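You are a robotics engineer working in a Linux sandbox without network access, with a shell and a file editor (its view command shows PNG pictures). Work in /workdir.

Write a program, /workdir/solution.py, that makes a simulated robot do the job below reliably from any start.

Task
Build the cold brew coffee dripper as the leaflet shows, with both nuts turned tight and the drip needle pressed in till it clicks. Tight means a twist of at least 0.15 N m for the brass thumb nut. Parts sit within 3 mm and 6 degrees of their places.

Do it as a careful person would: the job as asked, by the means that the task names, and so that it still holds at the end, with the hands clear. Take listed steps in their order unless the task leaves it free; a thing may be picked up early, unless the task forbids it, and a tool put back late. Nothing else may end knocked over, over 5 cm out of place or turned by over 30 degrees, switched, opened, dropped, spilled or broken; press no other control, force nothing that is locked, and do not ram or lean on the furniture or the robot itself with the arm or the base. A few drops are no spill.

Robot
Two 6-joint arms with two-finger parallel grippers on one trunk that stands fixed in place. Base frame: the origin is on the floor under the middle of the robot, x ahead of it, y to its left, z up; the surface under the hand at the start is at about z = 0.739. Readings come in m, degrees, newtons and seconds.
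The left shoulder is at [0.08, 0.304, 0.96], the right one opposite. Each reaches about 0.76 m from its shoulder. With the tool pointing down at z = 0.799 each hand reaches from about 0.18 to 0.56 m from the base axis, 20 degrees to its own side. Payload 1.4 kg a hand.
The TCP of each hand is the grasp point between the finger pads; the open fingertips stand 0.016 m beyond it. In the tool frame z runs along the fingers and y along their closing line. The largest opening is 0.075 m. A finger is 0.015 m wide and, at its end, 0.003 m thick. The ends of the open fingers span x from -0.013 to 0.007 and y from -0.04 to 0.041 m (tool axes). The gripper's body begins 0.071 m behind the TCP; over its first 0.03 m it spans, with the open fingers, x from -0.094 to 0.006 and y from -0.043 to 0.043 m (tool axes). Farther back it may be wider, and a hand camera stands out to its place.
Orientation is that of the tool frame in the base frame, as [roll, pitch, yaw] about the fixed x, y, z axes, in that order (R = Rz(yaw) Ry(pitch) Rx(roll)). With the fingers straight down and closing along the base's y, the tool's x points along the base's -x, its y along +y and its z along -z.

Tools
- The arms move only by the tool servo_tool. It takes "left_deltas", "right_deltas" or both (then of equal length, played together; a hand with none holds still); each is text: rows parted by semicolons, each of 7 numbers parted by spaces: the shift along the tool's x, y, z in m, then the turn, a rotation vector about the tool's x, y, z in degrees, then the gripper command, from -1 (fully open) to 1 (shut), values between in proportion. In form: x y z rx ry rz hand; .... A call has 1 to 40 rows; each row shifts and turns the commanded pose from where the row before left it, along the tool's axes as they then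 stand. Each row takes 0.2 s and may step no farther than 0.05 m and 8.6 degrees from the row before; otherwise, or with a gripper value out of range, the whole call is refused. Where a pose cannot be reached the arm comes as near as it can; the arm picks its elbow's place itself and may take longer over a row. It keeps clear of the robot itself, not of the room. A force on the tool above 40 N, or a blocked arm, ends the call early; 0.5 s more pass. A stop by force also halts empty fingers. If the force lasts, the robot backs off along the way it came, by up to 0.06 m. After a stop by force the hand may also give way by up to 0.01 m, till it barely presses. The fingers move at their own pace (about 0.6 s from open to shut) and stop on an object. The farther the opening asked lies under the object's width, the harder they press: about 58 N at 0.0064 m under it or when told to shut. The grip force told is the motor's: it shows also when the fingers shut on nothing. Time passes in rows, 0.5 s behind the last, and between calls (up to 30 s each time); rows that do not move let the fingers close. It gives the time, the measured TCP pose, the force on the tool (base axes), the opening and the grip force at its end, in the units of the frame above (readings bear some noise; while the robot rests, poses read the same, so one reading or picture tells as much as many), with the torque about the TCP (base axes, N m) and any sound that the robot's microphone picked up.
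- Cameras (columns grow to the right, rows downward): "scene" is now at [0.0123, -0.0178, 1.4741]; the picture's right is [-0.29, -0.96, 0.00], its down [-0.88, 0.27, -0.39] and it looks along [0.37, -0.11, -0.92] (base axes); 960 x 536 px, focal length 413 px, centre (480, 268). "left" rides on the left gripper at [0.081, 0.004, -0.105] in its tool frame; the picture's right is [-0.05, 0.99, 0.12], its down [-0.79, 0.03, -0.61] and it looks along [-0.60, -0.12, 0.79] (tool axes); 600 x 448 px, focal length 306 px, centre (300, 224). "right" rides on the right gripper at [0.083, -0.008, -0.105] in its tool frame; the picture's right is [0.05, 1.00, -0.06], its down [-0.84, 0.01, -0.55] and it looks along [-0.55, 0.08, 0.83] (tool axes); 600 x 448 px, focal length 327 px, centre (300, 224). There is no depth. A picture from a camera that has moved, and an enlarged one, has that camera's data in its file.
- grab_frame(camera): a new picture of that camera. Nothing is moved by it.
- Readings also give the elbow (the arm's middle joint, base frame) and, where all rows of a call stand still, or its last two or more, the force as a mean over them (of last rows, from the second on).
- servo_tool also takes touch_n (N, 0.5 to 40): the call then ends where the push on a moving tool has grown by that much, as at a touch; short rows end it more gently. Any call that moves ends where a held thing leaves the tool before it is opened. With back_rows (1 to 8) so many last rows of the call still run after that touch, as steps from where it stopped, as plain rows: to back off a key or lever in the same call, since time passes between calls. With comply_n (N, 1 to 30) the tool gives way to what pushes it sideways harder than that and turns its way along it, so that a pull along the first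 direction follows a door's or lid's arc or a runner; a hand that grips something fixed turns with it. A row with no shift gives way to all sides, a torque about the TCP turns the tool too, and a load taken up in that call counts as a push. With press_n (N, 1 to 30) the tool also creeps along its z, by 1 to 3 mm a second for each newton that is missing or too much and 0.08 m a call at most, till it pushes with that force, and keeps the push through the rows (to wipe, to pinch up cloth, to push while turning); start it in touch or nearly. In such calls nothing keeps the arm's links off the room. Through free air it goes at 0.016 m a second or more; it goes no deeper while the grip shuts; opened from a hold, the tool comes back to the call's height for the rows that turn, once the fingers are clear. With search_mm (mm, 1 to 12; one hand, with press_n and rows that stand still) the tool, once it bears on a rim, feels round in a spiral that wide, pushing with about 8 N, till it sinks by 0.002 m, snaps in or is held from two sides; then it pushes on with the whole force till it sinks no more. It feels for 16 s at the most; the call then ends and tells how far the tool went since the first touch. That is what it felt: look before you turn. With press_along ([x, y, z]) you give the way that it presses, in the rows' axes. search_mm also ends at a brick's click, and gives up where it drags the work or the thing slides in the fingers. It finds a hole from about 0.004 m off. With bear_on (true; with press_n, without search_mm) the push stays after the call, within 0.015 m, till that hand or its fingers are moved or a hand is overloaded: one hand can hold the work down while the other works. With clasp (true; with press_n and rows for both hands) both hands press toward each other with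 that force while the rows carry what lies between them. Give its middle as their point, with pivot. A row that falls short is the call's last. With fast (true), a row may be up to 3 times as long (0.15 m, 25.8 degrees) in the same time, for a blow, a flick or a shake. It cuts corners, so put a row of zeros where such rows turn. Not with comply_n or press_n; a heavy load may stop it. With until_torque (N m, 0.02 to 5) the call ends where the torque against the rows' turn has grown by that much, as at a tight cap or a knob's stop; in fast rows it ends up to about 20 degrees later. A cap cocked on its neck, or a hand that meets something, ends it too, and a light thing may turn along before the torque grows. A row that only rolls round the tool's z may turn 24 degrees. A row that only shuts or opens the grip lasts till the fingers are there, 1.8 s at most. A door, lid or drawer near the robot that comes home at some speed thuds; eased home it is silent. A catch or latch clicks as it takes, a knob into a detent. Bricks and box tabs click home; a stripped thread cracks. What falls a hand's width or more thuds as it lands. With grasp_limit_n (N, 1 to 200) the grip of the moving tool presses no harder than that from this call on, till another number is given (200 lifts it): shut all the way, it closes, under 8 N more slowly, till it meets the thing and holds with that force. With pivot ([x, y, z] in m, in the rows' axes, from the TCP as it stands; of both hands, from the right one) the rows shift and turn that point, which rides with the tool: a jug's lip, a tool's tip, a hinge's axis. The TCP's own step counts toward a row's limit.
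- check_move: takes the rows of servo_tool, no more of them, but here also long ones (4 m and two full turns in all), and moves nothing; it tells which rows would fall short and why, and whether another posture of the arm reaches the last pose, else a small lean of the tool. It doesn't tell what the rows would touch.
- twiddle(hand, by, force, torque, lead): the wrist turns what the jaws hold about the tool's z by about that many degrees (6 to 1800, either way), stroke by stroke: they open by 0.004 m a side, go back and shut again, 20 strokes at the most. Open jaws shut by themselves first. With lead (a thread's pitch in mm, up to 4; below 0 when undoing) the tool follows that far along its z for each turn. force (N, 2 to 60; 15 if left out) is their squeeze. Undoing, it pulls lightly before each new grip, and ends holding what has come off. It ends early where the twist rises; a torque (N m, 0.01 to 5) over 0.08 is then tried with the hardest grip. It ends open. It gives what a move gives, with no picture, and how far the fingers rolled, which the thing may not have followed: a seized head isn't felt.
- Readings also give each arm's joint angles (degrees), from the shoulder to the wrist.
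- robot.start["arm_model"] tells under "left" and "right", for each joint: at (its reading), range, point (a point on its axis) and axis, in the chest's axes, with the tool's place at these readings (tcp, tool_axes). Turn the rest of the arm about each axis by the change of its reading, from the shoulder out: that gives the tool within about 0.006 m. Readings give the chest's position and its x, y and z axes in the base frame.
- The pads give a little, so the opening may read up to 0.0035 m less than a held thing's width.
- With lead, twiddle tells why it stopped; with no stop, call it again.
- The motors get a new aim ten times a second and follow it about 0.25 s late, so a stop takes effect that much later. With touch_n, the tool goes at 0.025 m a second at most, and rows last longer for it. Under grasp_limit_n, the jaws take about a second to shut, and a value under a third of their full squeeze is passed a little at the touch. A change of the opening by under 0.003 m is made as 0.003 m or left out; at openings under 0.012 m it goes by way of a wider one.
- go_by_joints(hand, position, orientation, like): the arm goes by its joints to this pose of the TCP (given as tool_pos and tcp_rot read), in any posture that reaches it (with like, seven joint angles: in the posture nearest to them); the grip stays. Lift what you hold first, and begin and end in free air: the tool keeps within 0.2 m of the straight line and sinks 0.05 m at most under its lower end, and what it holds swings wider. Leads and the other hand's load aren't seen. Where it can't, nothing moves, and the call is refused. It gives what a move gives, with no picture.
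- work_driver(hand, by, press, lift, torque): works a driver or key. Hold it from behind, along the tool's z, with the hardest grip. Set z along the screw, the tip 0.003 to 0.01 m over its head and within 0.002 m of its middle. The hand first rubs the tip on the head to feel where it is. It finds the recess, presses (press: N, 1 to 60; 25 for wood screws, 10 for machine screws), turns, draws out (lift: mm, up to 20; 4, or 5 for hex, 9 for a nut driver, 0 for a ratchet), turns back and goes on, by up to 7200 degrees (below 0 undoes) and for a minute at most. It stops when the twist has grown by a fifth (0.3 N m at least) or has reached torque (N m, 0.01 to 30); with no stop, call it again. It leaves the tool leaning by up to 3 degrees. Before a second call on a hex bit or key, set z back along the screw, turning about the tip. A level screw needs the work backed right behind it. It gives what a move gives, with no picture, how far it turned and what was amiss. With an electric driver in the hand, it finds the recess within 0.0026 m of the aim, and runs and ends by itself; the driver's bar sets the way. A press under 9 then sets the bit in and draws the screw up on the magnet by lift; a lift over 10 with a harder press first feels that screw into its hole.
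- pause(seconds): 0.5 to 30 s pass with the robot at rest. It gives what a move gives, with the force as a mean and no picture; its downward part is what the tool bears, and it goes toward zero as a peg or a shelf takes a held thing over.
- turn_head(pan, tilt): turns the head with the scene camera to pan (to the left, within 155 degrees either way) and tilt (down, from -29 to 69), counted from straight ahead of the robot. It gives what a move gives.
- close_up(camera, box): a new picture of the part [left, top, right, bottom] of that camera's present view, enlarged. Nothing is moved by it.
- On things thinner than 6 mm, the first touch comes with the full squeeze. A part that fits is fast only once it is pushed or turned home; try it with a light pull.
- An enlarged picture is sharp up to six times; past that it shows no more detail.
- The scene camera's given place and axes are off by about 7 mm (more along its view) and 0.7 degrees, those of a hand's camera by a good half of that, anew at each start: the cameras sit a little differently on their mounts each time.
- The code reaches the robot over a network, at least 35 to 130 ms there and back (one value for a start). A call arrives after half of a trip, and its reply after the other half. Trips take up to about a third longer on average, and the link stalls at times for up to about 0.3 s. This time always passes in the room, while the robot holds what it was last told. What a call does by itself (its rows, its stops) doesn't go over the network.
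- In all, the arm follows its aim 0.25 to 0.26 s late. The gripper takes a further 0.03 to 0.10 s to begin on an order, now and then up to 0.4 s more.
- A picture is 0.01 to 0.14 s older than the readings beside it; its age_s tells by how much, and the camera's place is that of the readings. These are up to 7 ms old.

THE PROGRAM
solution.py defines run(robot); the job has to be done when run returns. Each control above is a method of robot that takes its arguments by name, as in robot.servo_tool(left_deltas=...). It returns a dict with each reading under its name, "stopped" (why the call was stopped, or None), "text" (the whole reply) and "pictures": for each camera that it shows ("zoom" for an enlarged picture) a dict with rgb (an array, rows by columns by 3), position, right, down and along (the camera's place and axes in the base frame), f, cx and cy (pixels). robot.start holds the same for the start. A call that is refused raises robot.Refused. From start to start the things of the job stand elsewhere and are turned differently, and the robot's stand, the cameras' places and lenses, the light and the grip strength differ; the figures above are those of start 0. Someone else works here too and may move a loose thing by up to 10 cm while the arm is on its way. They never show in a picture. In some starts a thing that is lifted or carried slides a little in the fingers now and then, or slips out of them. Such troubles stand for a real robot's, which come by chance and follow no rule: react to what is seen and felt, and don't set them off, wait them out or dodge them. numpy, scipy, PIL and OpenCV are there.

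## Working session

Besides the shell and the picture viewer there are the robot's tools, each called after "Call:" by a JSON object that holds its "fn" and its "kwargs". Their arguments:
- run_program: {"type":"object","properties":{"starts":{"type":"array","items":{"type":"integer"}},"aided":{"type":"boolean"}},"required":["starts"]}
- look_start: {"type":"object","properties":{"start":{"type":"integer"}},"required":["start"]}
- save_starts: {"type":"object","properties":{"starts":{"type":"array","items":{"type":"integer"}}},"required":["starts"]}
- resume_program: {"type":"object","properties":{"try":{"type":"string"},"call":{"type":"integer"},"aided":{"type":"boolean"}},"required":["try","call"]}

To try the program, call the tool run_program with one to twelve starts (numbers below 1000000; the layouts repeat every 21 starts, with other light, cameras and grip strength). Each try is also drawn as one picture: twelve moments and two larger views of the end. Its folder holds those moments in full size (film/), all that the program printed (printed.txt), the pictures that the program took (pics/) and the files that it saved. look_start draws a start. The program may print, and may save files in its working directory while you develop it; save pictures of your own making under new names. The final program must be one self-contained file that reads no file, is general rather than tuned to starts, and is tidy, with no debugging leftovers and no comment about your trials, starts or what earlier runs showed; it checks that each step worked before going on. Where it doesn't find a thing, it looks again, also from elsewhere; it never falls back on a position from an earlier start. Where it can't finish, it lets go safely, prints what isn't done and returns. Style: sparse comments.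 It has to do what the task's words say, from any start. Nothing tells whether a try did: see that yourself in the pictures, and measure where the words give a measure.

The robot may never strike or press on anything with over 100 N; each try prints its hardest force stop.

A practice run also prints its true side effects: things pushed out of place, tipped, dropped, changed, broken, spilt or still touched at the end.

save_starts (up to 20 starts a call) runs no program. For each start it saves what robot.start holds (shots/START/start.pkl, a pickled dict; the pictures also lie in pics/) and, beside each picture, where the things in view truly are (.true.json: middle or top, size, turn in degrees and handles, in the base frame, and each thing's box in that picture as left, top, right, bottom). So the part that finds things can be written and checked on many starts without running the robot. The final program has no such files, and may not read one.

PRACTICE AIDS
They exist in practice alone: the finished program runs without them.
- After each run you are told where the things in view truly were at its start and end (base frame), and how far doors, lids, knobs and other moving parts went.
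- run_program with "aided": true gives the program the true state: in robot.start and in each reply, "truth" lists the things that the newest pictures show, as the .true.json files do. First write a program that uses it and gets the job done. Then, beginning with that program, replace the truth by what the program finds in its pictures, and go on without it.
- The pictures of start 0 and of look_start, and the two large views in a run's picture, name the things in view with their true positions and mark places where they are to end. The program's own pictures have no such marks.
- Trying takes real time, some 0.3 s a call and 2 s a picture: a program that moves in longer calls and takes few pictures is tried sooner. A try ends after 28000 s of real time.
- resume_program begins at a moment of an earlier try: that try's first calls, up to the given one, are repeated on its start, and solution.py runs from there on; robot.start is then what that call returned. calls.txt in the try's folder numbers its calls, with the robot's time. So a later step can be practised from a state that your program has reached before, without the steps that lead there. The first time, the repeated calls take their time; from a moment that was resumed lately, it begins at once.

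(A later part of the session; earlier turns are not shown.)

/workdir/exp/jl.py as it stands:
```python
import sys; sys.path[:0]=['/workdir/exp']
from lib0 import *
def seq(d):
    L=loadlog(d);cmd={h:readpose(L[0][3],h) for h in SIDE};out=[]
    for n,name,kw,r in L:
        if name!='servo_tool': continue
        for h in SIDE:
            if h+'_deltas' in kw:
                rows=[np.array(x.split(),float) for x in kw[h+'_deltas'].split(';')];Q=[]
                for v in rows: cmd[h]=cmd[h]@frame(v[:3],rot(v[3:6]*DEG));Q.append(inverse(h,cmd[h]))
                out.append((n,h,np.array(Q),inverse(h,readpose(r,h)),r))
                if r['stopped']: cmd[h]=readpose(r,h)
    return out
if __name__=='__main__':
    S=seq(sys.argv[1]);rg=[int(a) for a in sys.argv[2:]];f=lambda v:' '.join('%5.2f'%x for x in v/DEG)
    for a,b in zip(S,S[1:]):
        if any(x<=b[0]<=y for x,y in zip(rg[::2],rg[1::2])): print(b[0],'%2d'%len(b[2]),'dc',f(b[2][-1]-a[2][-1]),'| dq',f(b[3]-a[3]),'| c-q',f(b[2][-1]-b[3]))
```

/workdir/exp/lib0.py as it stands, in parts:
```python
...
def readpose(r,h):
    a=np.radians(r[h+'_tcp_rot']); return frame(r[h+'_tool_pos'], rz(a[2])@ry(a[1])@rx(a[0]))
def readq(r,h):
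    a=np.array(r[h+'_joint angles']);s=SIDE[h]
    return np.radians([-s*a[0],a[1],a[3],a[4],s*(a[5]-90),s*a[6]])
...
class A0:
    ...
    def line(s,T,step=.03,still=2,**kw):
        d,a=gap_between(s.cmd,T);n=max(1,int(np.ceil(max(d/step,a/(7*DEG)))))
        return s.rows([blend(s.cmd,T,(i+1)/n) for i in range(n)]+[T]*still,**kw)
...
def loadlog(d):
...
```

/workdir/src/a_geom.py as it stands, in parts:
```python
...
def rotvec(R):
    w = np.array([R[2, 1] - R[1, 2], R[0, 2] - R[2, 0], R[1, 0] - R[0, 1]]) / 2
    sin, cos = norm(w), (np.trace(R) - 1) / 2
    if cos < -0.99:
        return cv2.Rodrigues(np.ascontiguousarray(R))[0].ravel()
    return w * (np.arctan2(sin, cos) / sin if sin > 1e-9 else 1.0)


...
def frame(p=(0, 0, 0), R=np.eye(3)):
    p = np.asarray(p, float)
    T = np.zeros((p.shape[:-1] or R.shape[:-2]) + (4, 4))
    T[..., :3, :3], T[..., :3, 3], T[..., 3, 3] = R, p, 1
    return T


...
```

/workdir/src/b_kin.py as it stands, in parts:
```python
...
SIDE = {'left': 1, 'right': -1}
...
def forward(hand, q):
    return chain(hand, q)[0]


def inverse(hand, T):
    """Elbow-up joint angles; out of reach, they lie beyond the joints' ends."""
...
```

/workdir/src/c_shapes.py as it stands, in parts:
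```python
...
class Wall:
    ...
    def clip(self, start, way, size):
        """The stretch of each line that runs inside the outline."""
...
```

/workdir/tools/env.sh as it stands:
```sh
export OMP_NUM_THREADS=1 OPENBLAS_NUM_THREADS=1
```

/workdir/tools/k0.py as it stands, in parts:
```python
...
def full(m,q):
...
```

View /workdir/pics/m.png

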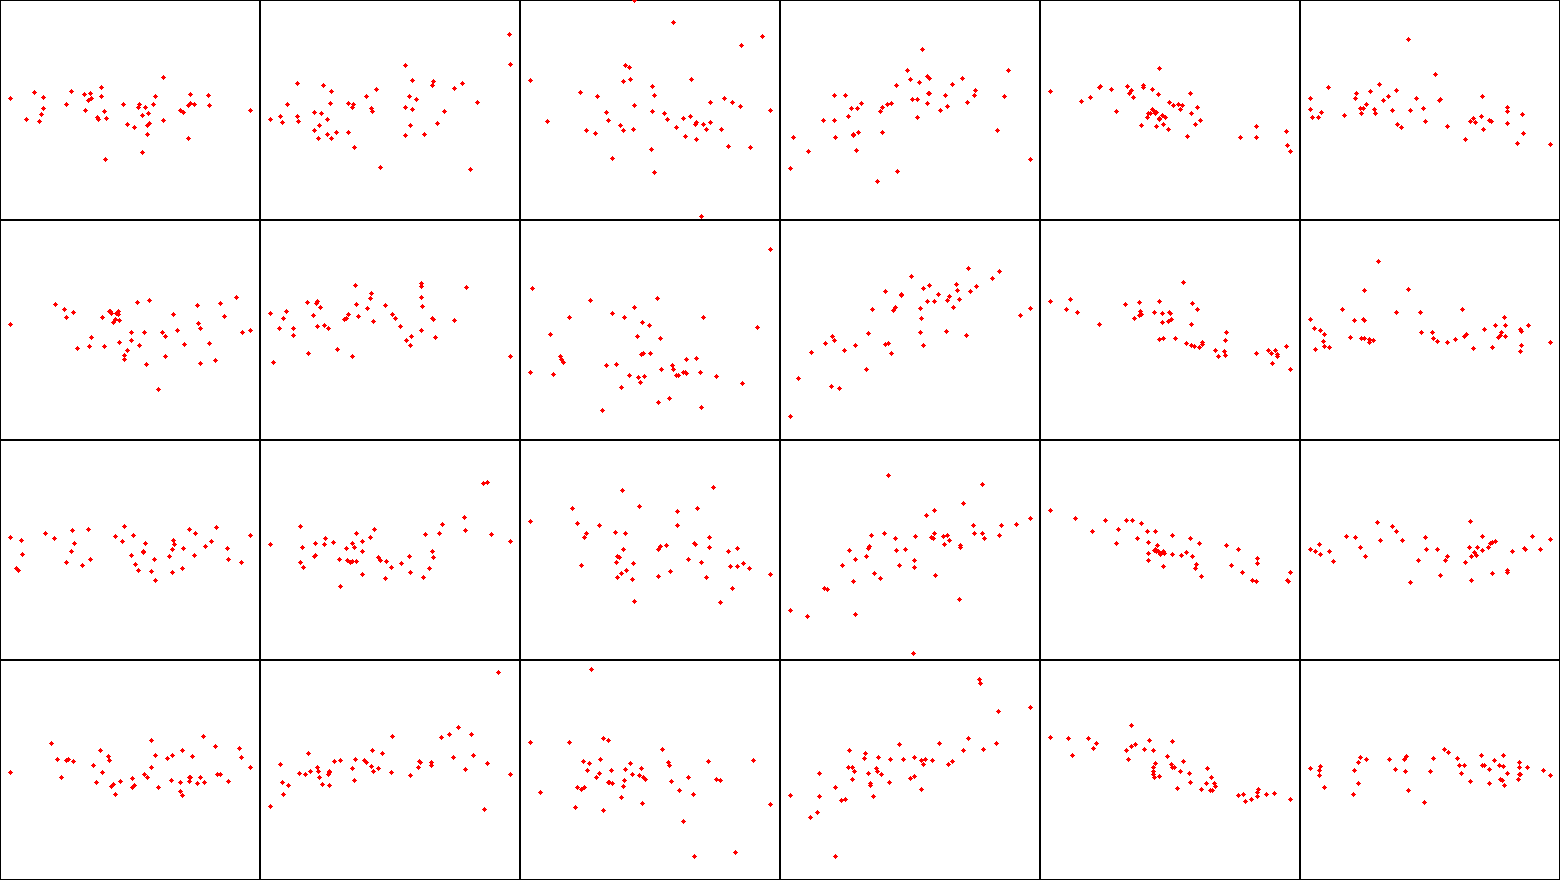

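```bash
cd /workdir && . tools/env.sh
cat > exp/t.py <<'E'
import sys; sys.path[:0]=['/workdir/exp']
from lib0 import *
from jl import seq
im=np.full((4*220,6*260,3),255,'u1');row=0
for d in ('runs/018_start2','runs/018_start3'):
    S=seq(d);L={n:r for n,name,kw,r in loadlog(d) if name=='pause'}
    for h in SIDE:
        D=[(Q,q,inverse(h,readpose(L[n+1],h)),readq(L[n+1],h)) for n,hh,Q,q,r in S if hh==h and n+1 in L]
        C=np.array([x[0][-1] for x in D])/DEG;q0=np.array([x[1] for x in D])/DEG;q=np.array([x[2] for x in D])/DEG;qj=np.array([x[3] for x in D])/DEG
        V=np.array([x[0][-1]-x[0][max(0,len(x[0])-6)] for x in D])/DEG
        per=np.arange(.3,3,.0005);out=[]
        for j in range(6):
            m=np.abs(np.exp(2j*np.pi*q[:,j]/per[:,None]).mean(1));out.append('%.3f:%.2f'%(per[m.argmax()],m.max()))
        print(h,out,'late',(q-q0).std(0),'vs joints',(q-qj).std(0),'\n   lag',np.mean((C-q)*np.sign(V),0),'sd',np.std((C-q)*np.sign(V),0),'mean',(C-q).mean(0))
        for j in range(6):
            cv2.rectangle(im,(260*j,220*row),(260*j+259,220*row+219),(0,0,0));cv2.line(im,(260*j,220*row+110),(260*j+259,220*row+110),(200,200,200))
            for a,b in zip(np.tanh(V[:,j]/10),(C-q)[:,j]): cv2.circle(im,(int(260*j+130+120*a),int(220*row+110-b*90)),2,(0,0,255),-1)
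        row+=1
cv2.imwrite('pics/m.png',im)
E
timeout 200 python exp/t.py; python exp/jl.py runs/015_start0 0 70 | cut -c1-150 | head -64
```

```text
left ['2.330:0.41', '0.801:0.34', '1.468:0.36', '0.615:0.35', '0.480:0.34', '1.351:0.35'] late [0.04 0.12 0.2  0.14 0.07 0.11] vs joints [0.04 0.06 0.1  0.07 0.04 0.05] 
   lag [0.03 0.18 0.04 0.3  0.45 0.47] sd [0.16 0.32 0.57 0.35 0.23 0.19] mean [ 0.1  -0.11  0.25 -0.28 -0.02 -0.11]
right ['0.597:0.35', '0.337:0.39', '0.643:0.38', '0.414:0.31', '0.319:0.42', '0.960:0.42'] late [0.03 0.08 0.1  0.11 0.1  0.15] vs joints [0.04 0.04 0.07 0.07 0.05 0.05] 
   lag [0.03 0.21 0.17 0.37 0.46 0.48] sd [0.14 0.25 0.32 0.36 0.18 0.24] mean [ 0.06  0.15 -0.17  0.01  0.02  0.18]
left ['2.276:0.38', '0.410:0.42', '0.694:0.35', '0.542:0.33', '0.868:0.37', '0.968:0.42'] late [0.03 0.07 0.07 0.1  0.09 0.12] vs joints [0.04 0.05 0.06 0.05 0.04 0.04] 
   lag [0.   0.14 0.01 0.31 0.43 0.55] sd [0.13 0.22 0.34 0.32 0.19 0.26] mean [ 0.02  0.11 -0.06 -0.06 -0.04  0.12]
right ['0.634:0.37', '1.087:0.39', '0.338:0.42', '0.335:0.34', '1.206:0.37', '0.863:0.42'] late [0.04 0.06 0.09 0.09 0.06 0.09] vs joints [0.04 0.05 0.08 0.06 0.04 0.04] 
   lag [0.06 0.27 0.19 0.39 0.44 0.49] sd [0.29 0.31 0.49 0.38 0.23 0.31] mean [ 0.23  0.15 -0.23  0.01 -0.02 -0.21]
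2  1 dc  0.00  0.15 -0.00  0.00 -0.00 -0.00 | dq -0.09 -0.10  0.40 -0.50  0.03  0.08 | c-q -0.04  0.21 -0.12 -0.44 -0.35  0.42
3  1 dc  0.00  0.15 -0.00  0.00 -0.00 -0.00 | dq  0.05  0.11 -0.16 -0.05  0.02  0.04 | c-q -0.10  0.25  0.04 -0.39 -0.36  0.38
4  1 dc  0.00  0.15 -0.00  0.00 -0.00 -0.00 | dq  0.12  0.16  0.32 -0.28 -0.24 -0.12 | c-q -0.22  0.24 -0.27 -0.11 -0.12  0.49
5  1 dc  0.00  0.15 -0.00  0.00 -0.00 -0.00 | dq -0.06  0.07 -0.02  0.05  0.02  0.05 | c-q -0.16  0.32 -0.26 -0.16 -0.14  0.44
6  1 dc  0.00  0.15 -0.00  0.00 -0.00 -0.00 | dq -0.04  0.01  0.01 -0.02  0.01  0.04 | c-q -0.12  0.46 -0.27 -0.14 -0.16  0.40
7  1 dc  0.00  0.15 -0.00  0.00 -0.00 -0.00 | dq -0.07  0.58 -0.19 -0.08 -0.01 -0.03 | c-q -0.05  0.03 -0.07 -0.06 -0.15  0.43
8  1 dc  0.00  0.15 -0.00  0.00 -0.00 -0.00 | dq  0.03  0.04  0.05 -0.08 -0.01 -0.03 | c-q -0.08  0.14 -0.12  0.02 -0.14  0.46
9  1 dc  0.00  0.15 -0.00  0.00 -0.00 -0.00 | dq -0.02 -0.04  0.18 -0.04  0.01  0.02 | c-q -0.06  0.33 -0.30  0.07 -0.14  0.44
10  1 dc  0.00  0.15 -0.00  0.00 -0.00 -0.00 | dq  0.04  0.02  0.06  0.03 -0.01 -0.04 | c-q -0.09  0.47 -0.36  0.04 -0.13  0.47
11  1 dc  0.00  0.15 -0.00  0.00 -0.00 -0.00 | dq -0.10  0.51 -0.27  0.06  0.07  0.19 | c-q  0.01  0.11 -0.08 -0.02 -0.20  0.28
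12  1 dc  0.00  0.15 -0.00  0.00 -0.00 -0.00 | dq  0.10  0.01  0.06 -0.07  0.03  0.09 | c-q -0.09  0.25 -0.15  0.05 -0.23  0.19
13  1 dc  0.00  0.15 -0.00  0.00 -0.00 -0.00 | dq -0.04  0.30 -0.00  0.01 -0.12 -0.05 | c-q -0.05  0.10 -0.14  0.04 -0.11  0.24
14  1 dc -0.00 -0.15  0.00 -0.00  0.00  0.00 | dq  0.01  0.04 -0.23  0.09 -0.00 -0.01 | c-q -0.06 -0.09  0.09 -0.05 -0.11  0.25
15  1 dc -0.00 -0.15  0.00 -0.00  0.00  0.00 | dq  0.03 -0.04  0.31 -0.07  0.02  0.06 | c-q -0.09 -0.20 -0.22  0.02 -0.13  0.19
16  1 dc -0.00 -0.15  0.00 -0.00  0.00  0.00 | dq  0.06  0.02 -0.08  0.06 -0.02 -0.05 | c-q -0.15 -0.37 -0.14 -0.04 -0.11  0.24
17  1 dc -0.00 -0.15  0.00 -0.00  0.00  0.00 | dq -0.06 -0.16 -0.06  0.02 -0.01 -0.04 | c-q -0.09 -0.37 -0.08 -0.06 -0.10  0.28
18  1 dc -0.00 -0.15  0.00 -0.00  0.00  0.00 | dq -0.09  0.05 -0.18  0.03  0.13  0.08 | c-q -0.01 -0.57  0.10 -0.08 -0.22  0.20
19  1 dc -0.00 -0.15  0.00 -0.00  0.00  0.00 | dq -0.02 -0.14 -0.01  0.05  0.01  0.02 | c-q  0.02 -0.58  0.11 -0.13 -0.23  0.18
20  1 dc -0.00 -0.15  0.00 -0.00  0.00  0.00 | dq -0.06 -0.43  0.21 -0.08  0.02  0.06 | c-q  0.07 -0.30 -0.11 -0.05 -0.25  0.12
21  1 dc -0.00 -0.15  0.00 -0.00  0.00  0.00 | dq  0.05  0.03 -0.12  0.08 -0.02 -0.04 | c-q  0.03 -0.48  0.01 -0.13 -0.24  0.17
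22  1 dc -0.00 -0.15  0.00 -0.00  0.00  0.00 | dq -0.02 -0.17  0.14 -0.17  0.01  0.02 | c-q  0.05 -0.46 -0.13  0.04 -0.24  0.15
23  1 dc -0.00 -0.15  0.00 -0.00  0.00  0.00 | dq  0.01 -0.08 -0.21  0.09 -0.00 -0.01 | c-q  0.04 -0.53  0.08 -0.05 -0.24  0.16
24  1 dc -0.00 -0.15  0.00 -0.00  0.00  0.00 | dq -0.02 -0.08 -0.16  0.05 -0.03 -0.08 | c-q  0.05 -0.60  0.24 -0.10 -0.21  0.24
25  1 dc -0.00 -0.15  0.00 -0.00  0.00  0.00 | dq  0.09 -0.58  0.47 -0.09 -0.10  0.00 | c-q -0.04 -0.17 -0.22 -0.01 -0.11  0.23
26  1 dc -0.00 -0.15  0.00 -0.00  0.00  0.00 | dq -0.05 -0.01 -0.06 -0.03 -0.02 -0.04 | c-q  0.01 -0.31 -0.16  0.02 -0.10  0.28
27  1 dc -0.00 -0.15  0.00 -0.00  0.00  0.00 | dq  0.05  0.04 -0.15  0.11  0.02  0.04 | c-q -0.04 -0.50 -0.01 -0.09 -0.11  0.23
28  1 dc -0.00 -0.15  0.00 -0.00  0.00  0.00 | dq -0.03 -0.15 -0.18  0.02  0.01  0.03 | c-q -0.01 -0.50  0.17 -0.11 -0.13  0.21
29  1 dc -0.00 -0.15  0.00 -0.00  0.00  0.00 | dq -0.00 -0.14 -0.03  0.07  0.00  0.00 | c-q -0.01 -0.51  0.19 -0.18 -0.13  0.21
30  1 dc  0.00  0.60 -0.00  0.00 -0.00 -0.00 | dq  0.05  0.16 -0.02 -0.04 -0.02 -0.04 | c-q -0.06 -0.07  0.22 -0.14 -0.11  0.25
31  1 dc -0.00  0.00  0.15  0.00  0.00  0.00 | dq -0.02  0.00 -0.00  0.00  0.01  0.02 | c-q -0.04 -0.07  0.37 -0.15 -0.12  0.23
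32  1 dc -0.00  0.00  0.15  0.00  0.00  0.00 | dq -0.01 -0.07  0.29 -0.12  0.00  0.01 | c-q -0.02 -0.00  0.23 -0.02 -0.12  0.21
33  1 dc -0.00  0.00  0.15  0.00  0.00  0.00 | dq -0.01 -0.05  0.47 -0.02  0.00  0.01 | c-q -0.01  0.04 -0.09  0.00 -0.12  0.20
34  1 dc -0.00  0.00  0.15  0.00  0.00  0.00 | dq  0.08 -0.01  0.37  0.03  0.01  0.02 | c-q -0.09  0.05 -0.32 -0.03 -0.13  0.18
35  1 dc -0.00  0.00  0.15  0.00  0.00  0.00 | dq  0.01 -0.01  0.09  0.02 -0.00 -0.01 | c-q -0.10  0.06 -0.26 -0.05 -0.13  0.19
36  1 dc -0.00  0.00  0.15  0.00  0.00  0.00 | dq -0.19  0.05 -0.05 -0.00  0.10 -0.01 | c-q  0.09  0.01 -0.06 -0.04 -0.22  0.21
37  1 dc -0.00  0.00  0.15  0.00  0.00  0.00 | dq -0.00 -0.04  0.02  0.01  0.00  0.00 | c-q  0.09  0.04  0.06 -0.06 -0.22  0.20
38  1 dc -0.00  0.00  0.15  0.00  0.00  0.00 | dq  0.01 -0.03  0.32 -0.09 -0.00 -0.01 | c-q  0.08  0.08 -0.11  0.03 -0.22  0.22
39  1 dc -0.00  0.00  0.15  0.00  0.00  0.00 | dq  0.07  0.01  0.35  0.04  0.01  0.03 | c-q  0.01  0.06 -0.31 -0.00 -0.23  0.18
40  1 dc -0.00  0.00  0.15  0.00  0.00  0.00 | dq  0.10  0.01  0.00 -0.02 -0.13 -0.10 | c-q -0.09  0.05 -0.17  0.02 -0.10  0.28
41  1 dc -0.00  0.00  0.15  0.00  0.00  0.00 | dq -0.16  0.03  0.02  0.05  0.12  0.05 | c-q  0.07  0.02 -0.04 -0.03 -0.22  0.23
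42  1 dc -0.00  0.00  0.15  0.00  0.00  0.00 | dq  0.01 -0.07  0.17 -0.01 -0.00 -0.01 | c-q  0.06  0.09 -0.06 -0.03 -0.21  0.24
43  1 dc  0.00 -0.00 -0.15 -0.00 -0.00 -0.00 | dq  0.03  0.11 -0.17  0.06 -0.01 -0.03 | c-q  0.03 -0.02 -0.04 -0.09 -0.20  0.26
44  1 dc  0.00 -0.00 -0.15 -0.00 -0.00 -0.00 | dq -0.02 -0.01 -0.10 -0.09  0.01  0.02 | c-q  0.05 -0.01 -0.09 -0.00 -0.21  0.24
45  1 dc  0.00 -0.00 -0.15 -0.00 -0.00 -0.00 | dq -0.03  0.02 -0.42  0.00  0.01  0.03 | c-q  0.08 -0.03  0.18 -0.00 -0.22  0.21
46  1 dc  0.00 -0.00 -0.15 -0.00 -0.00 -0.00 | dq  0.00  0.01 -0.26  0.15  0.00 -0.00 | c-q  0.08 -0.04  0.29 -0.15 -0.22  0.21
47  1 dc  0.00 -0.00 -0.15 -0.00 -0.00 -0.00 | dq  0.02 -0.01 -0.01  0.11 -0.01 -0.01 | c-q  0.06 -0.03  0.14 -0.26 -0.22  0.23
48  1 dc  0.00 -0.00 -0.15 -0.00 -0.00 -0.00 | dq  0.14  0.03 -0.10 -0.03 -0.11 -0.04 | c-q -0.07 -0.06  0.10 -0.23 -0.10  0.26
49  1 dc  0.00 -0.00 -0.15 -0.00 -0.00 -0.00 | dq -0.06 -0.06  0.05 -0.09  0.02  0.06 | c-q -0.01 -0.00 -0.10 -0.14 -0.12  0.20
50  1 dc  0.00 -0.00 -0.15 -0.00 -0.00 -0.00 | dq  0.06  0.03 -0.32 -0.01 -0.02 -0.05 | c-q -0.07 -0.03  0.07 -0.14 -0.11  0.26
51  1 dc  0.00 -0.00 -0.15 -0.00 -0.00 -0.00 | dq  0.05  0.07 -0.25  0.08  0.02  0.04 | c-q -0.12 -0.10  0.17 -0.22 -0.12  0.21
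52  1 dc  0.00 -0.00 -0.15 -0.00 -0.00 -0.00 | dq -0.04 -0.00 -0.02  0.02  0.01  0.04 | c-q -0.08 -0.10  0.04 -0.24 -0.14  0.17
53  1 dc  0.00 -0.00 -0.15 -0.00 -0.00 -0.00 | dq  0.07 -0.06 -0.02 -0.11 -0.02 -0.07 | c-q -0.15 -0.04 -0.09 -0.13 -0.11  0.24
54  1 dc  0.00 -0.00 -0.15 -0.00 -0.00 -0.00 | dq  0.02  0.06 -0.25  0.09 -0.01 -0.02 | c-q -0.17 -0.10  0.02 -0.22 -0.10  0.26
55  1 dc  0.00 -0.00 -0.15 -0.00 -0.00 -0.00 | dq -0.07 -0.03 -0.13 -0.03  0.03  0.07 | c-q -0.10 -0.06  0.00 -0.19 -0.13  0.19
56  1 dc  0.00 -0.00 -0.15 -0.00 -0.00 -0.00 | dq  0.01  0.03 -0.24  0.01 -0.00 -0.01 | c-q -0.10 -0.09  0.09 -0.20 -0.13  0.20
57  1 dc  0.00 -0.00 -0.15 -0.00 -0.00 -0.00 | dq -0.04 -0.01 -0.05  0.07  0.01  0.04 | c-q -0.06 -0.08 -0.01 -0.26 -0.14  0.16
58  1 dc  0.00 -0.00 -0.15 -0.00 -0.00 -0.00 | dq  0.04  0.02 -0.18 -0.04 -0.01 -0.03 | c-q -0.10 -0.10  0.02 -0.23 -0.13  0.19
59  1 dc  0.00  0.00  0.60 -0.00 -0.00 -0.00 | dq -0.02  0.01  0.09  0.00  0.01  0.02 | c-q -0.08 -0.11  0.54 -0.23 -0.14  0.18
60  1 dc -0.00 -0.00  0.00  0.15  0.00  0.00 | dq -0.02 -0.09  0.37 -0.08 -0.03 -0.08 | c-q -0.06 -0.02  0.17  0.00 -0.11  0.26
61  1 dc -0.00 -0.00  0.00  0.15  0.00  0.00 | dq -0.06  0.02  0.22  0.17  0.02  0.06 | c-q -0.01 -0.04 -0.05 -0.01 -0.13  0.20
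62  1 dc -0.00 -0.00  0.00  0.15  0.00  0.00 | dq  0.01 -0.01  0.04 -0.03 -0.00 -0.01 | c-q -0.02 -0.03 -0.08  0.16 -0.12  0.21
63  1 dc -0.00 -0.00  0.00  0.15  0.00  0.00 | dq -0.00  0.10 -0.47  0.27  0.00  0.00 | c-q -0.01 -0.12  0.38  0.04 -0.12  0.21
64  1 dc -0.00 -0.00  0.00  0.15  0.00  0.00 | dq -0.01 -0.09  0.12 -0.03  0.00  0.01 | c-q -0.01 -0.04  0.26  0.22 -0.13  0.20
65  1 dc -0.00 -0.00  0.00  0.15  0.00  0.00 | dq  0.02  0.04  0.07  0.08 -0.01 -0.02 | c-q -0.03 -0.08  0.19  0.29 -0.12  0.22
```

View /workdir/pics/m.png

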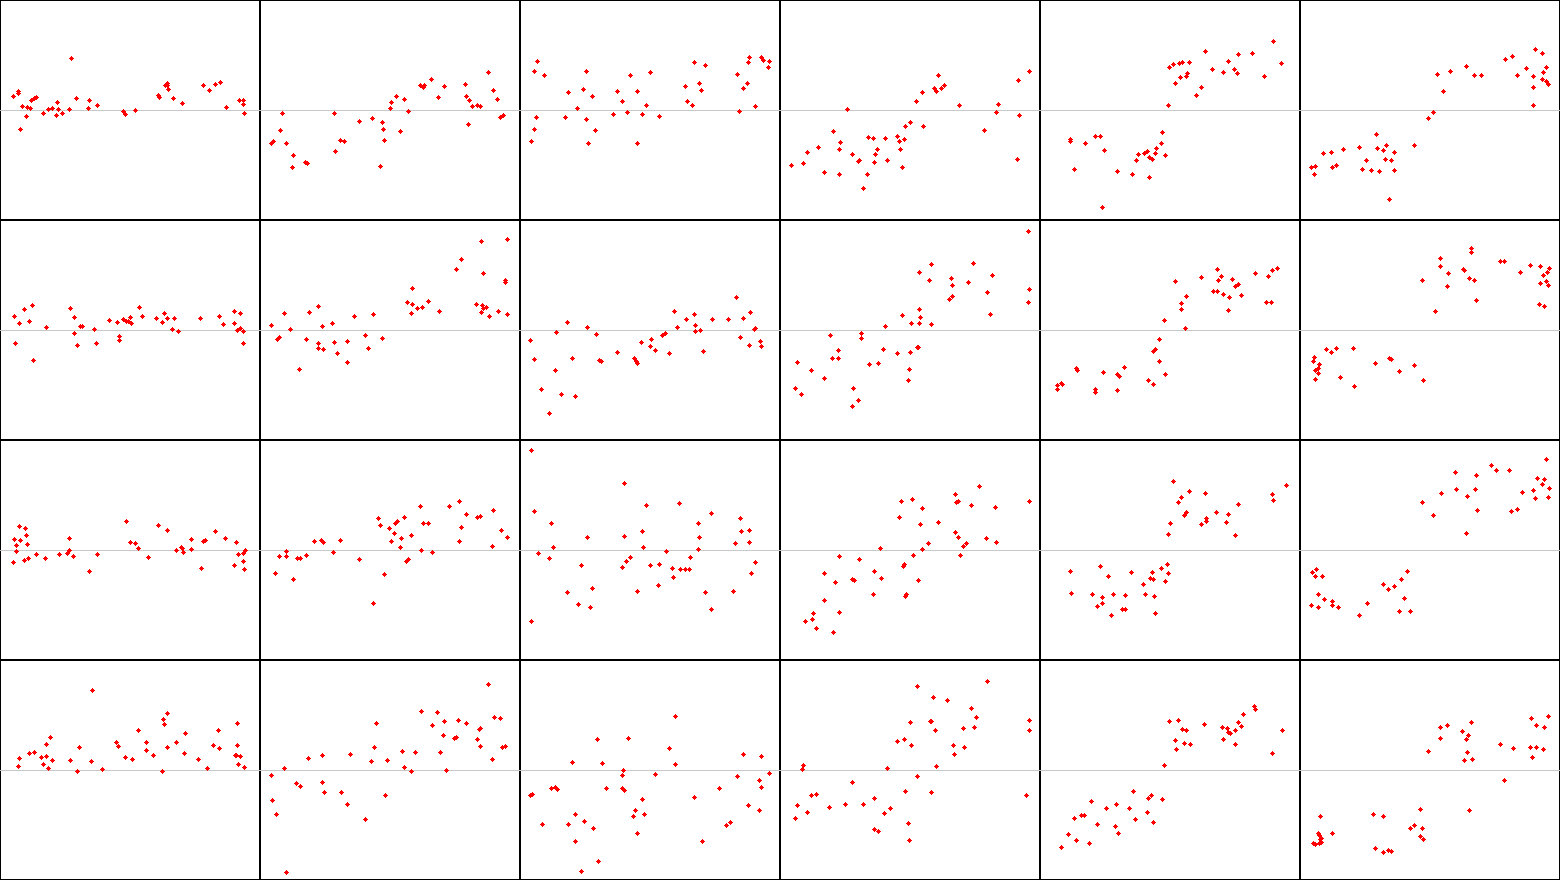

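```bash
cd /workdir && . tools/env.sh && cat > exp/t.py <<'E'
import sys; sys.path[:0]=['/workdir/exp']
from lib0 import *
from jl import seq
from d_fit import Picture
S=seq('runs/015_start0')
for n,h,Q,q,r in S[:100]:
    if n<16 or 30<n<42 or 59<n<92: print(n,Q[-1]/DEG,readq(r,h)/DEG,(readpose(r,h)-forward(h,readq(r,h)))[:3,3]*1000,list(r['pictures']))
L=loadlog('runs/018_start2');E={h:[] for h in SIDE}
for n,name,kw,r in L:
    if 'left_tool_pos' in r: last=r
    if name=='grab_frame' and kw['camera'] in SIDE:
        h=kw['camera'];p=r['pictures'][h];T=frame(p['position'],np.c_[p['right'],p['down'],p['along']])
        E[h].append([np.r_[M[:3,3]*1000,rotvec(M[:3,:3])/DEG] for M in (inv(readpose(last,h))@T,inv(forward(h,readq(last,h)))@T)])
print(p,'left_tool_pos' in r,last['left_tool_pos'],last['left_tcp_rot'])
for h in SIDE: print(np.std(E[h],0),np.mean(E[h],0))
E
timeout 200 python exp/t.py
```

```text
1 [ 39.79  19.22 100.29  40.5    0.11   0.29] [ 39.9  19.2 100.1  41.4   0.4  -0.2] [0.09 0.38 0.09] []
2 [ 39.79  19.37 100.29  40.5    0.11   0.29] [ 39.9  19.2 100.4  41.    0.5  -0.1] [ 0.58 -0.23  0.3 ] []
3 [ 39.79  19.52 100.29  40.5    0.11   0.29] [ 39.9  19.2 100.4  40.8   0.5  -0.1] [0.43 0.13 0.26] []
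4 [ 39.79  19.67 100.29  40.5    0.11   0.29] [ 40.   19.5 100.5  40.6   0.3  -0.1] [-0.19 -0.22  0.15] []
5 [ 39.79  19.82 100.29  40.5    0.11   0.29] [ 40.   19.5 100.5  40.6   0.2  -0.1] [-0.28 -0.4  -0.25] []
6 [ 39.79  19.97 100.29  40.5    0.11   0.29] [ 39.9  19.5 100.6  40.6   0.2  -0.1] [-0.09  0.27  0.14] []
7 [ 39.79  20.12 100.29  40.5    0.11   0.29] [ 39.8  20.1 100.4  40.5   0.3  -0.1] [-0.09  0.13  0.26] []
8 [ 39.79  20.27 100.28  40.5    0.11   0.29] [ 39.9  20.1 100.4  40.5   0.3  -0.1] [ 0.25 -0.19 -0.14] []
9 [ 39.79  20.42 100.28  40.5    0.11   0.29] [ 39.8  20.1 100.5  40.5   0.3  -0.1] [-0.26  0.08 -0.26] []
10 [ 39.79  20.57 100.28  40.5    0.11   0.29] [ 39.9  20.1 100.6  40.5   0.3  -0.1] [ 0.09 -0.19 -0.17] []
11 [ 39.79  20.72 100.28  40.5    0.11   0.29] [ 39.8  20.7 100.3  40.5   0.3   0.1] [-0.26 -0.25  0.24] []
12 [ 39.79  20.87 100.28  40.5    0.11   0.29] [ 39.9  20.7 100.3  40.5   0.3   0.1] [-0.32 -0.27 -0.06] []
13 [ 39.79  21.02 100.28  40.5    0.11   0.29] [ 39.8  21.  100.4  40.5   0.3   0.1] [0.05 0.14 0.45] []
14 [ 39.79  20.87 100.28  40.5    0.11   0.29] [ 39.8  21.  100.2  40.5   0.3   0.1] [-0.2   0.03  0.29] []
15 [ 39.79  20.72 100.28  40.5    0.11   0.29] [ 39.9  20.9 100.5  40.5   0.2   0.1] [ 0.03  0.02 -0.12] []
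31 [ 39.79  19.22 100.44  40.5    0.11   0.3 ] [ 39.8  19.2 100.2  40.6   0.3   0.1] [0.35 0.29 0.04] []
32 [ 39.79  19.22 100.59  40.5    0.11   0.3 ] [ 39.8  19.2 100.3  40.5   0.3   0.1] [-0.26 -0.34 -0.44] []
33 [ 39.79  19.22 100.74  40.5    0.11   0.3 ] [ 39.8  19.2 100.8  40.5   0.3   0.1] [ 0.02 -0.2   0.03] []
34 [ 39.79  19.22 100.88  40.5    0.11   0.3 ] [ 39.9  19.2 101.2  40.5   0.2   0.1] [-0.06 -0.1   0.18] []
35 [ 39.79  19.22 101.03  40.5    0.11   0.3 ] [ 39.9  19.2 101.3  40.5   0.2   0.1] [-0.14 -0.05  0.27] []
36 [ 39.79  19.22 101.18  40.5    0.11   0.3 ] [ 39.7  19.3 101.2  40.5   0.3   0.1] [-0.35 -0.12  0.32] []
37 [ 39.79  19.22 101.33  40.5    0.11   0.3 ] [ 39.7  19.2 101.2  40.6   0.3   0.1] [-0.21 -0.02 -0.16] []
38 [ 39.79  19.22 101.48  40.5    0.11   0.3 ] [ 39.7  19.2 101.5  40.5   0.3   0.1] [-0.37 -0.04 -0.07] []
39 [ 39.79  19.22 101.63  40.5    0.11   0.3 ] [ 39.8  19.2 101.9  40.5   0.3   0.1] [-0.14 -0.14  0.06] []
40 [ 39.79  19.22 101.78  40.5    0.11   0.3 ] [ 39.9  19.2 101.9  40.6   0.2   0.1] [0.22 0.14 0.02] []
41 [ 39.79  19.22 101.93  40.5    0.11   0.3 ] [ 39.7  19.2 101.9  40.5   0.3   0.1] [-0.57 -0.13 -0.34] []
60 [ 39.79  19.22 100.29  40.65   0.11   0.29] [ 39.8  19.3 100.1  40.7   0.2   0.1] [-0.15  0.5   0.36] []
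61 [ 39.79  19.22 100.29  40.8    0.11   0.29] [ 39.8  19.2 100.4  40.7   0.2   0.1] [-0.19 -0.03 -0.1 ] []
62 [ 39.79  19.22 100.29  40.95   0.11   0.29] [ 39.8  19.2 100.4  40.7   0.2   0.1] [-0.29 -0.03 -0.2 ] []
63 [ 39.79  19.22 100.29  41.1    0.11   0.3 ] [ 39.8  19.3 100.   41.    0.3   0.1] [0.29 0.04 0.18] []
64 [ 39.79  19.22 100.29  41.25   0.11   0.3 ] [ 39.8  19.3 100.   41.    0.3   0.1] [-0.01 -0.26  0.18] []
65 [ 39.79  19.22 100.29  41.4    0.11   0.3 ] [ 39.8  19.3 100.2  41.    0.3   0.1] [0.12 0.03 0.46] []
66 [ 39.79  19.22 100.29  41.55   0.11   0.3 ] [ 39.8  19.2 100.2  41.    0.3   0.1] [-0.26 -0.24 -0.48] []
67 [ 39.79  19.22 100.29  41.7    0.11   0.3 ] [ 39.9  19.2 100.6  41.1   0.3   0.1] [-0.04 -0.3  -0.46] []
68 [ 39.79  19.22 100.29  41.85   0.11   0.3 ] [ 39.8  19.3 100.3  41.2   0.3   0.1] [-0.02  0.22 -0.02] []
69 [ 39.79  19.22 100.29  42.     0.11   0.3 ] [ 39.8  19.2 100.4  41.2   0.3   0.1] [-0.28 -0.1  -0.57] []
70 [ 39.79  19.22 100.29  42.15   0.11   0.3 ] [ 39.9  19.3 100.3  41.7   0.2   0.1] [-0.15  0.17 -0.2 ] []
71 [ 39.79  19.22 100.29  42.3    0.11   0.3 ] [ 39.8  19.3 100.3  41.7   0.2   0.1] [-0.19 -0.11 -0.1 ] []
72 [ 39.79  19.22 100.29  42.15   0.11   0.3 ] [ 39.8  19.3 100.3  41.7   0.2   0.1] [-0.19 -0.11 -0.1 ] []
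73 [ 39.79  19.22 100.29  42.     0.11   0.3 ] [ 39.8  19.3 100.3  41.7   0.2   0.1] [-0.29  0.09 -0.2 ] []
74 [ 39.79  19.22 100.29  41.85   0.11   0.3 ] [ 39.8  19.3 100.1  41.7   0.2   0.1] [-0.12 -0.1  -0.37] []
75 [ 39.79  19.22 100.29  41.7    0.11   0.3 ] [39.9 19.4 99.9 41.8  0.2  0.1] [ 0.09  0.02 -0.14] []
76 [ 39.79  19.22 100.29  41.55   0.11   0.3 ] [ 39.7  19.4 100.3  41.7   0.2   0.1] [-0.23  0.27  0.34] []
77 [ 39.79  19.22 100.29  41.4    0.11   0.3 ] [ 39.7  19.4 100.3  41.7   0.2   0.1] [-0.23  0.27  0.24] []
78 [ 39.79  19.22 100.29  41.25   0.11   0.3 ] [ 39.8  19.4 100.1  41.7   0.2   0.1] [-0.14 -0.24 -0.03] []
79 [ 39.79  19.22 100.29  41.1    0.11   0.3 ] [ 39.8  19.4 100.1  41.7   0.2   0.1] [-0.14 -0.24 -0.23] []
80 [ 39.79  19.22 100.29  40.95   0.11   0.29] [ 39.8  19.4 100.1  41.7   0.2   0.1] [-0.14 -0.14 -0.23] []
81 [ 39.79  19.22 100.29  40.8    0.11   0.29] [ 39.8  19.4 100.1  41.6   0.2   0.1] [-0.16 -0.21 -0.09] []
82 [ 39.79  19.22 100.29  40.65   0.11   0.29] [39.8 19.4 99.9 41.6  0.2  0.1] [-0.29  0.3  -0.27] []
83 [ 39.79  19.22 100.29  40.5    0.11   0.29] [ 39.8  19.4 100.   41.3   0.2   0.1] [-0.15  0.14 -0.17] []
84 [ 39.79  19.22 100.29  40.35   0.11   0.29] [ 39.8  19.4 100.   41.3   0.2   0.1] [0.05 0.34 0.13] []
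85 [ 39.79  19.22 100.29  40.2    0.11   0.29] [ 39.8  19.4 100.   41.3   0.2   0.1] [0.15 0.34 0.13] []
86 [ 39.79  19.22 100.29  40.05   0.11   0.29] [ 39.7  19.4 100.   40.9   0.2   0.1] [-0.08  0.28 -0.15] []
87 [ 39.79  19.22 100.29  39.9    0.11   0.29] [ 39.8  19.4 100.   40.9   0.2   0.1] [ 0.36  0.06 -0.15] []
88 [ 39.79  19.22 100.29  40.5    0.11   0.29] [ 39.8  19.2 100.6  40.6   0.2   0.1] [-0.28 -0.11 -0.29] []
89 [ 39.79  19.22 100.29  40.5    0.26   0.29] [ 39.8  19.2 100.6  40.5   0.2   0.1] [-0.3  -0.17 -0.36] []
90 [ 39.79  19.22 100.29  40.5    0.41   0.29] [ 39.8  19.3 100.5  40.5   0.3   0.1] [ 0.15 -0.28  0.4 ] []
91 [ 39.79  19.22 100.29  40.5    0.56   0.29] [ 39.8  19.3 100.5  40.5   0.3   0.1] [ 0.05 -0.28  0.4 ] []
{'position': array([0.33, 0.08, 1.04]), 'right': array([0.61, 0.77, 0.17]), 'down': array([ 0.62, -0.6 ,  0.51]), 'along': array([ 0.49, -0.2 , -0.85]), 'f': 356.3, 'cx': 300.0, 'cy': 224.0, 'age_s': 0.117} True [0.1677, 0.5243, 1.0148] [178.3, 0.1, -110.8]
[[0.2  0.18 0.16 0.04 0.05 0.03]
 [0.18 0.23 0.17 0.05 0.06 0.04]] [[  80.58   11.34 -105.03  -29.79  -36.38   87.41]
 [  80.52   11.33 -105.03  -29.78  -36.39   87.41]]
[[0.16 0.19 0.17 0.04 0.04 0.03]
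 [0.21 0.19 0.22 0.04 0.05 0.05]] [[  82.99   -8.49 -107.05  -31.93  -23.08   86.18]
 [  82.97   -8.47 -107.05  -31.94  -23.09   86.17]]
```

```bash
cd /workdir && . tools/env.sh && cat > exp/t.py <<'E'
import sys; sys.path[:0]=['/workdir/exp']
from lib0 import *
from jl import seq
im=np.full((900,1500,3),255,'u1')
for row,d in enumerate(('runs/015_start0','runs/016_start0','runs/014_start0')):
  S=seq(d);P=[]
  for n,h,Q,q,r in S:
    Z=rz(-q[0]);P.append(np.r_[Z@(readpose(r,h)-forward(h,Q[-1]))[:3,3]*1000])
  P=np.array(P);print(len(P))
  for y in range(-5,6): cv2.line(im,(0,150+300*row+25*y),(1500,150+300*row+25*y),(220,220,220) if y else (0,0,0))
  for k,c in enumerate(((0,0,255),(0,160,0),(255,0,0))):
    cv2.polylines(im,[np.c_[np.arange(len(P))*1500/len(P),150+300*row-25*np.clip(P[:,k],-6,6)].astype('i4')],False,c,1,cv2.LINE_AA)
cv2.imwrite('pics/m.png',im)
E
timeout 200 python exp/t.py; cat runs/015_start0/solution.py; cat runs/016_start0/solution.py
```

```text
167
130
120
import sys; sys.path.insert(0,'/workdir/exp')
from lib0 import *
def run(robot):
    robot=Rec(robot);h='left';a=A0(robot,h)
    T=frame((.36,.55,.90),tool_axes(.7,20*DEG));a.joint(T);q0=inverse(h,T)
    f=lambda v:' '.join('%5.2f'%x for x in v)
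    def go(*qs):
        a.rows([forward(h,q) for q in qs]);return (inverse(h,a.pose)-q0)/DEG
    for j in (1,2,3,4):
        out=[];e=np.eye(6)[j]*DEG
        cs=list(np.arange(1,13)*.15)+list(1.8-np.arange(1,17)*.15)
        for c in cs: out.append(go(q0+c*e)[j])
        say('J',j+1,'c',f(cs));say('J',j+1,'q',f(out));go(q0)
    for j in (2,3):
        e=np.eye(6)[j]*DEG
        for c in (3,0,1,0):
            out=[go(q0+c*e)[j]]
            for _ in range(4): robot.pause(seconds=.5);out.append((inverse(h,a.pose)-q0)[j]/DEG)
            say('step',j+1,c,f(out))
    for step in (.01,.003,.001):
        for _ in range(3):
            a.line(raised(T,.012),still=0);a.line(T,step=step,still=0);say('approach',step,f(a.err()),'|',f((inverse(h,a.pose)-q0)/DEG))
    fr=np.array([.15,.4,.4,.55,.5,.45])*DEG;rng=np.random.default_rng(0)
    for amps in ((2,-1.6,1.3,-1.1,.9,-.7,0),(1.5,-1.4,1.3,-1.2,1.1,-1,.9,-.8,.7,-.6,.5,0),(1.3,-1.3,1.3,-1.3,0)):
        for _ in range(4):
            go(q0+rng.normal(0,1,6)*DEG);d=go(*[q0+fr*k for k in amps]);say('dither',len(amps),f(a.err()),'|',f(d))
import sys; sys.path.insert(0,'/workdir/exp')
from lib0 import *
def run(robot):
  robot=Rec(robot)
  for h,T in (('left',frame((.36,.55,.90),tool_axes(.7,20*DEG))),('right',frame((.45,-.65,.93),tool_axes(-.7,40*DEG)))):
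    a=A0(robot,h);a.joint(T);q0=inverse(h,T)
    f=lambda v:' '.join('%5.2f'%x for x in v)
    def go(*qs):
        a.rows([forward(h,q) for q in qs]);return (inverse(h,a.pose)-q0)/DEG
    for j in (3,4):
        e=np.eye(6)[j]*DEG;J=(forward(h,q0+e)-forward(h,q0))[:3,3];pos=lambda:(a.pose-T)[:3,3]@J/(J@J)
        go(q0+2*e,q0+2*e,q0,q0,q0);hi=pos();go(q0-2*e,q0-2*e,q0,q0,q0);lo=pos();b=(hi+lo)/2;say(h,j+1,'band %.2f %.2f'%(lo,hi))
        out=[];As=[.7,.7,.9,.9,1.1,1.1,1.4,-.7,-.7,-.9,-.9,-1.1,-1.1,-1.4,1,-1,1,-1]
        for A in As:
            p=pos();c=q0+(p-b)*e;go(c+A*e,c,c);out.append(pos()-p)
        say(' pulse',f(As));say(' moved',f(out));out=[]
        for c in (0,.1,.2,.3,.15,0,-.1,-.2):
            go(q0+(c+1.6)*e,q0+(c+1.6)*e,q0+c*e,q0+c*e,q0+c*e);out.append(pos()-c)
        say(' again',f(out));go(q0)
    e=np.eye(6)[1]*DEG;d0=go(q0,q0,q0)
    for c in (.7,1.4,0,1,-.3): say(' J2 only',c,f(go(q0+c*e,q0+c*e)-d0))
```

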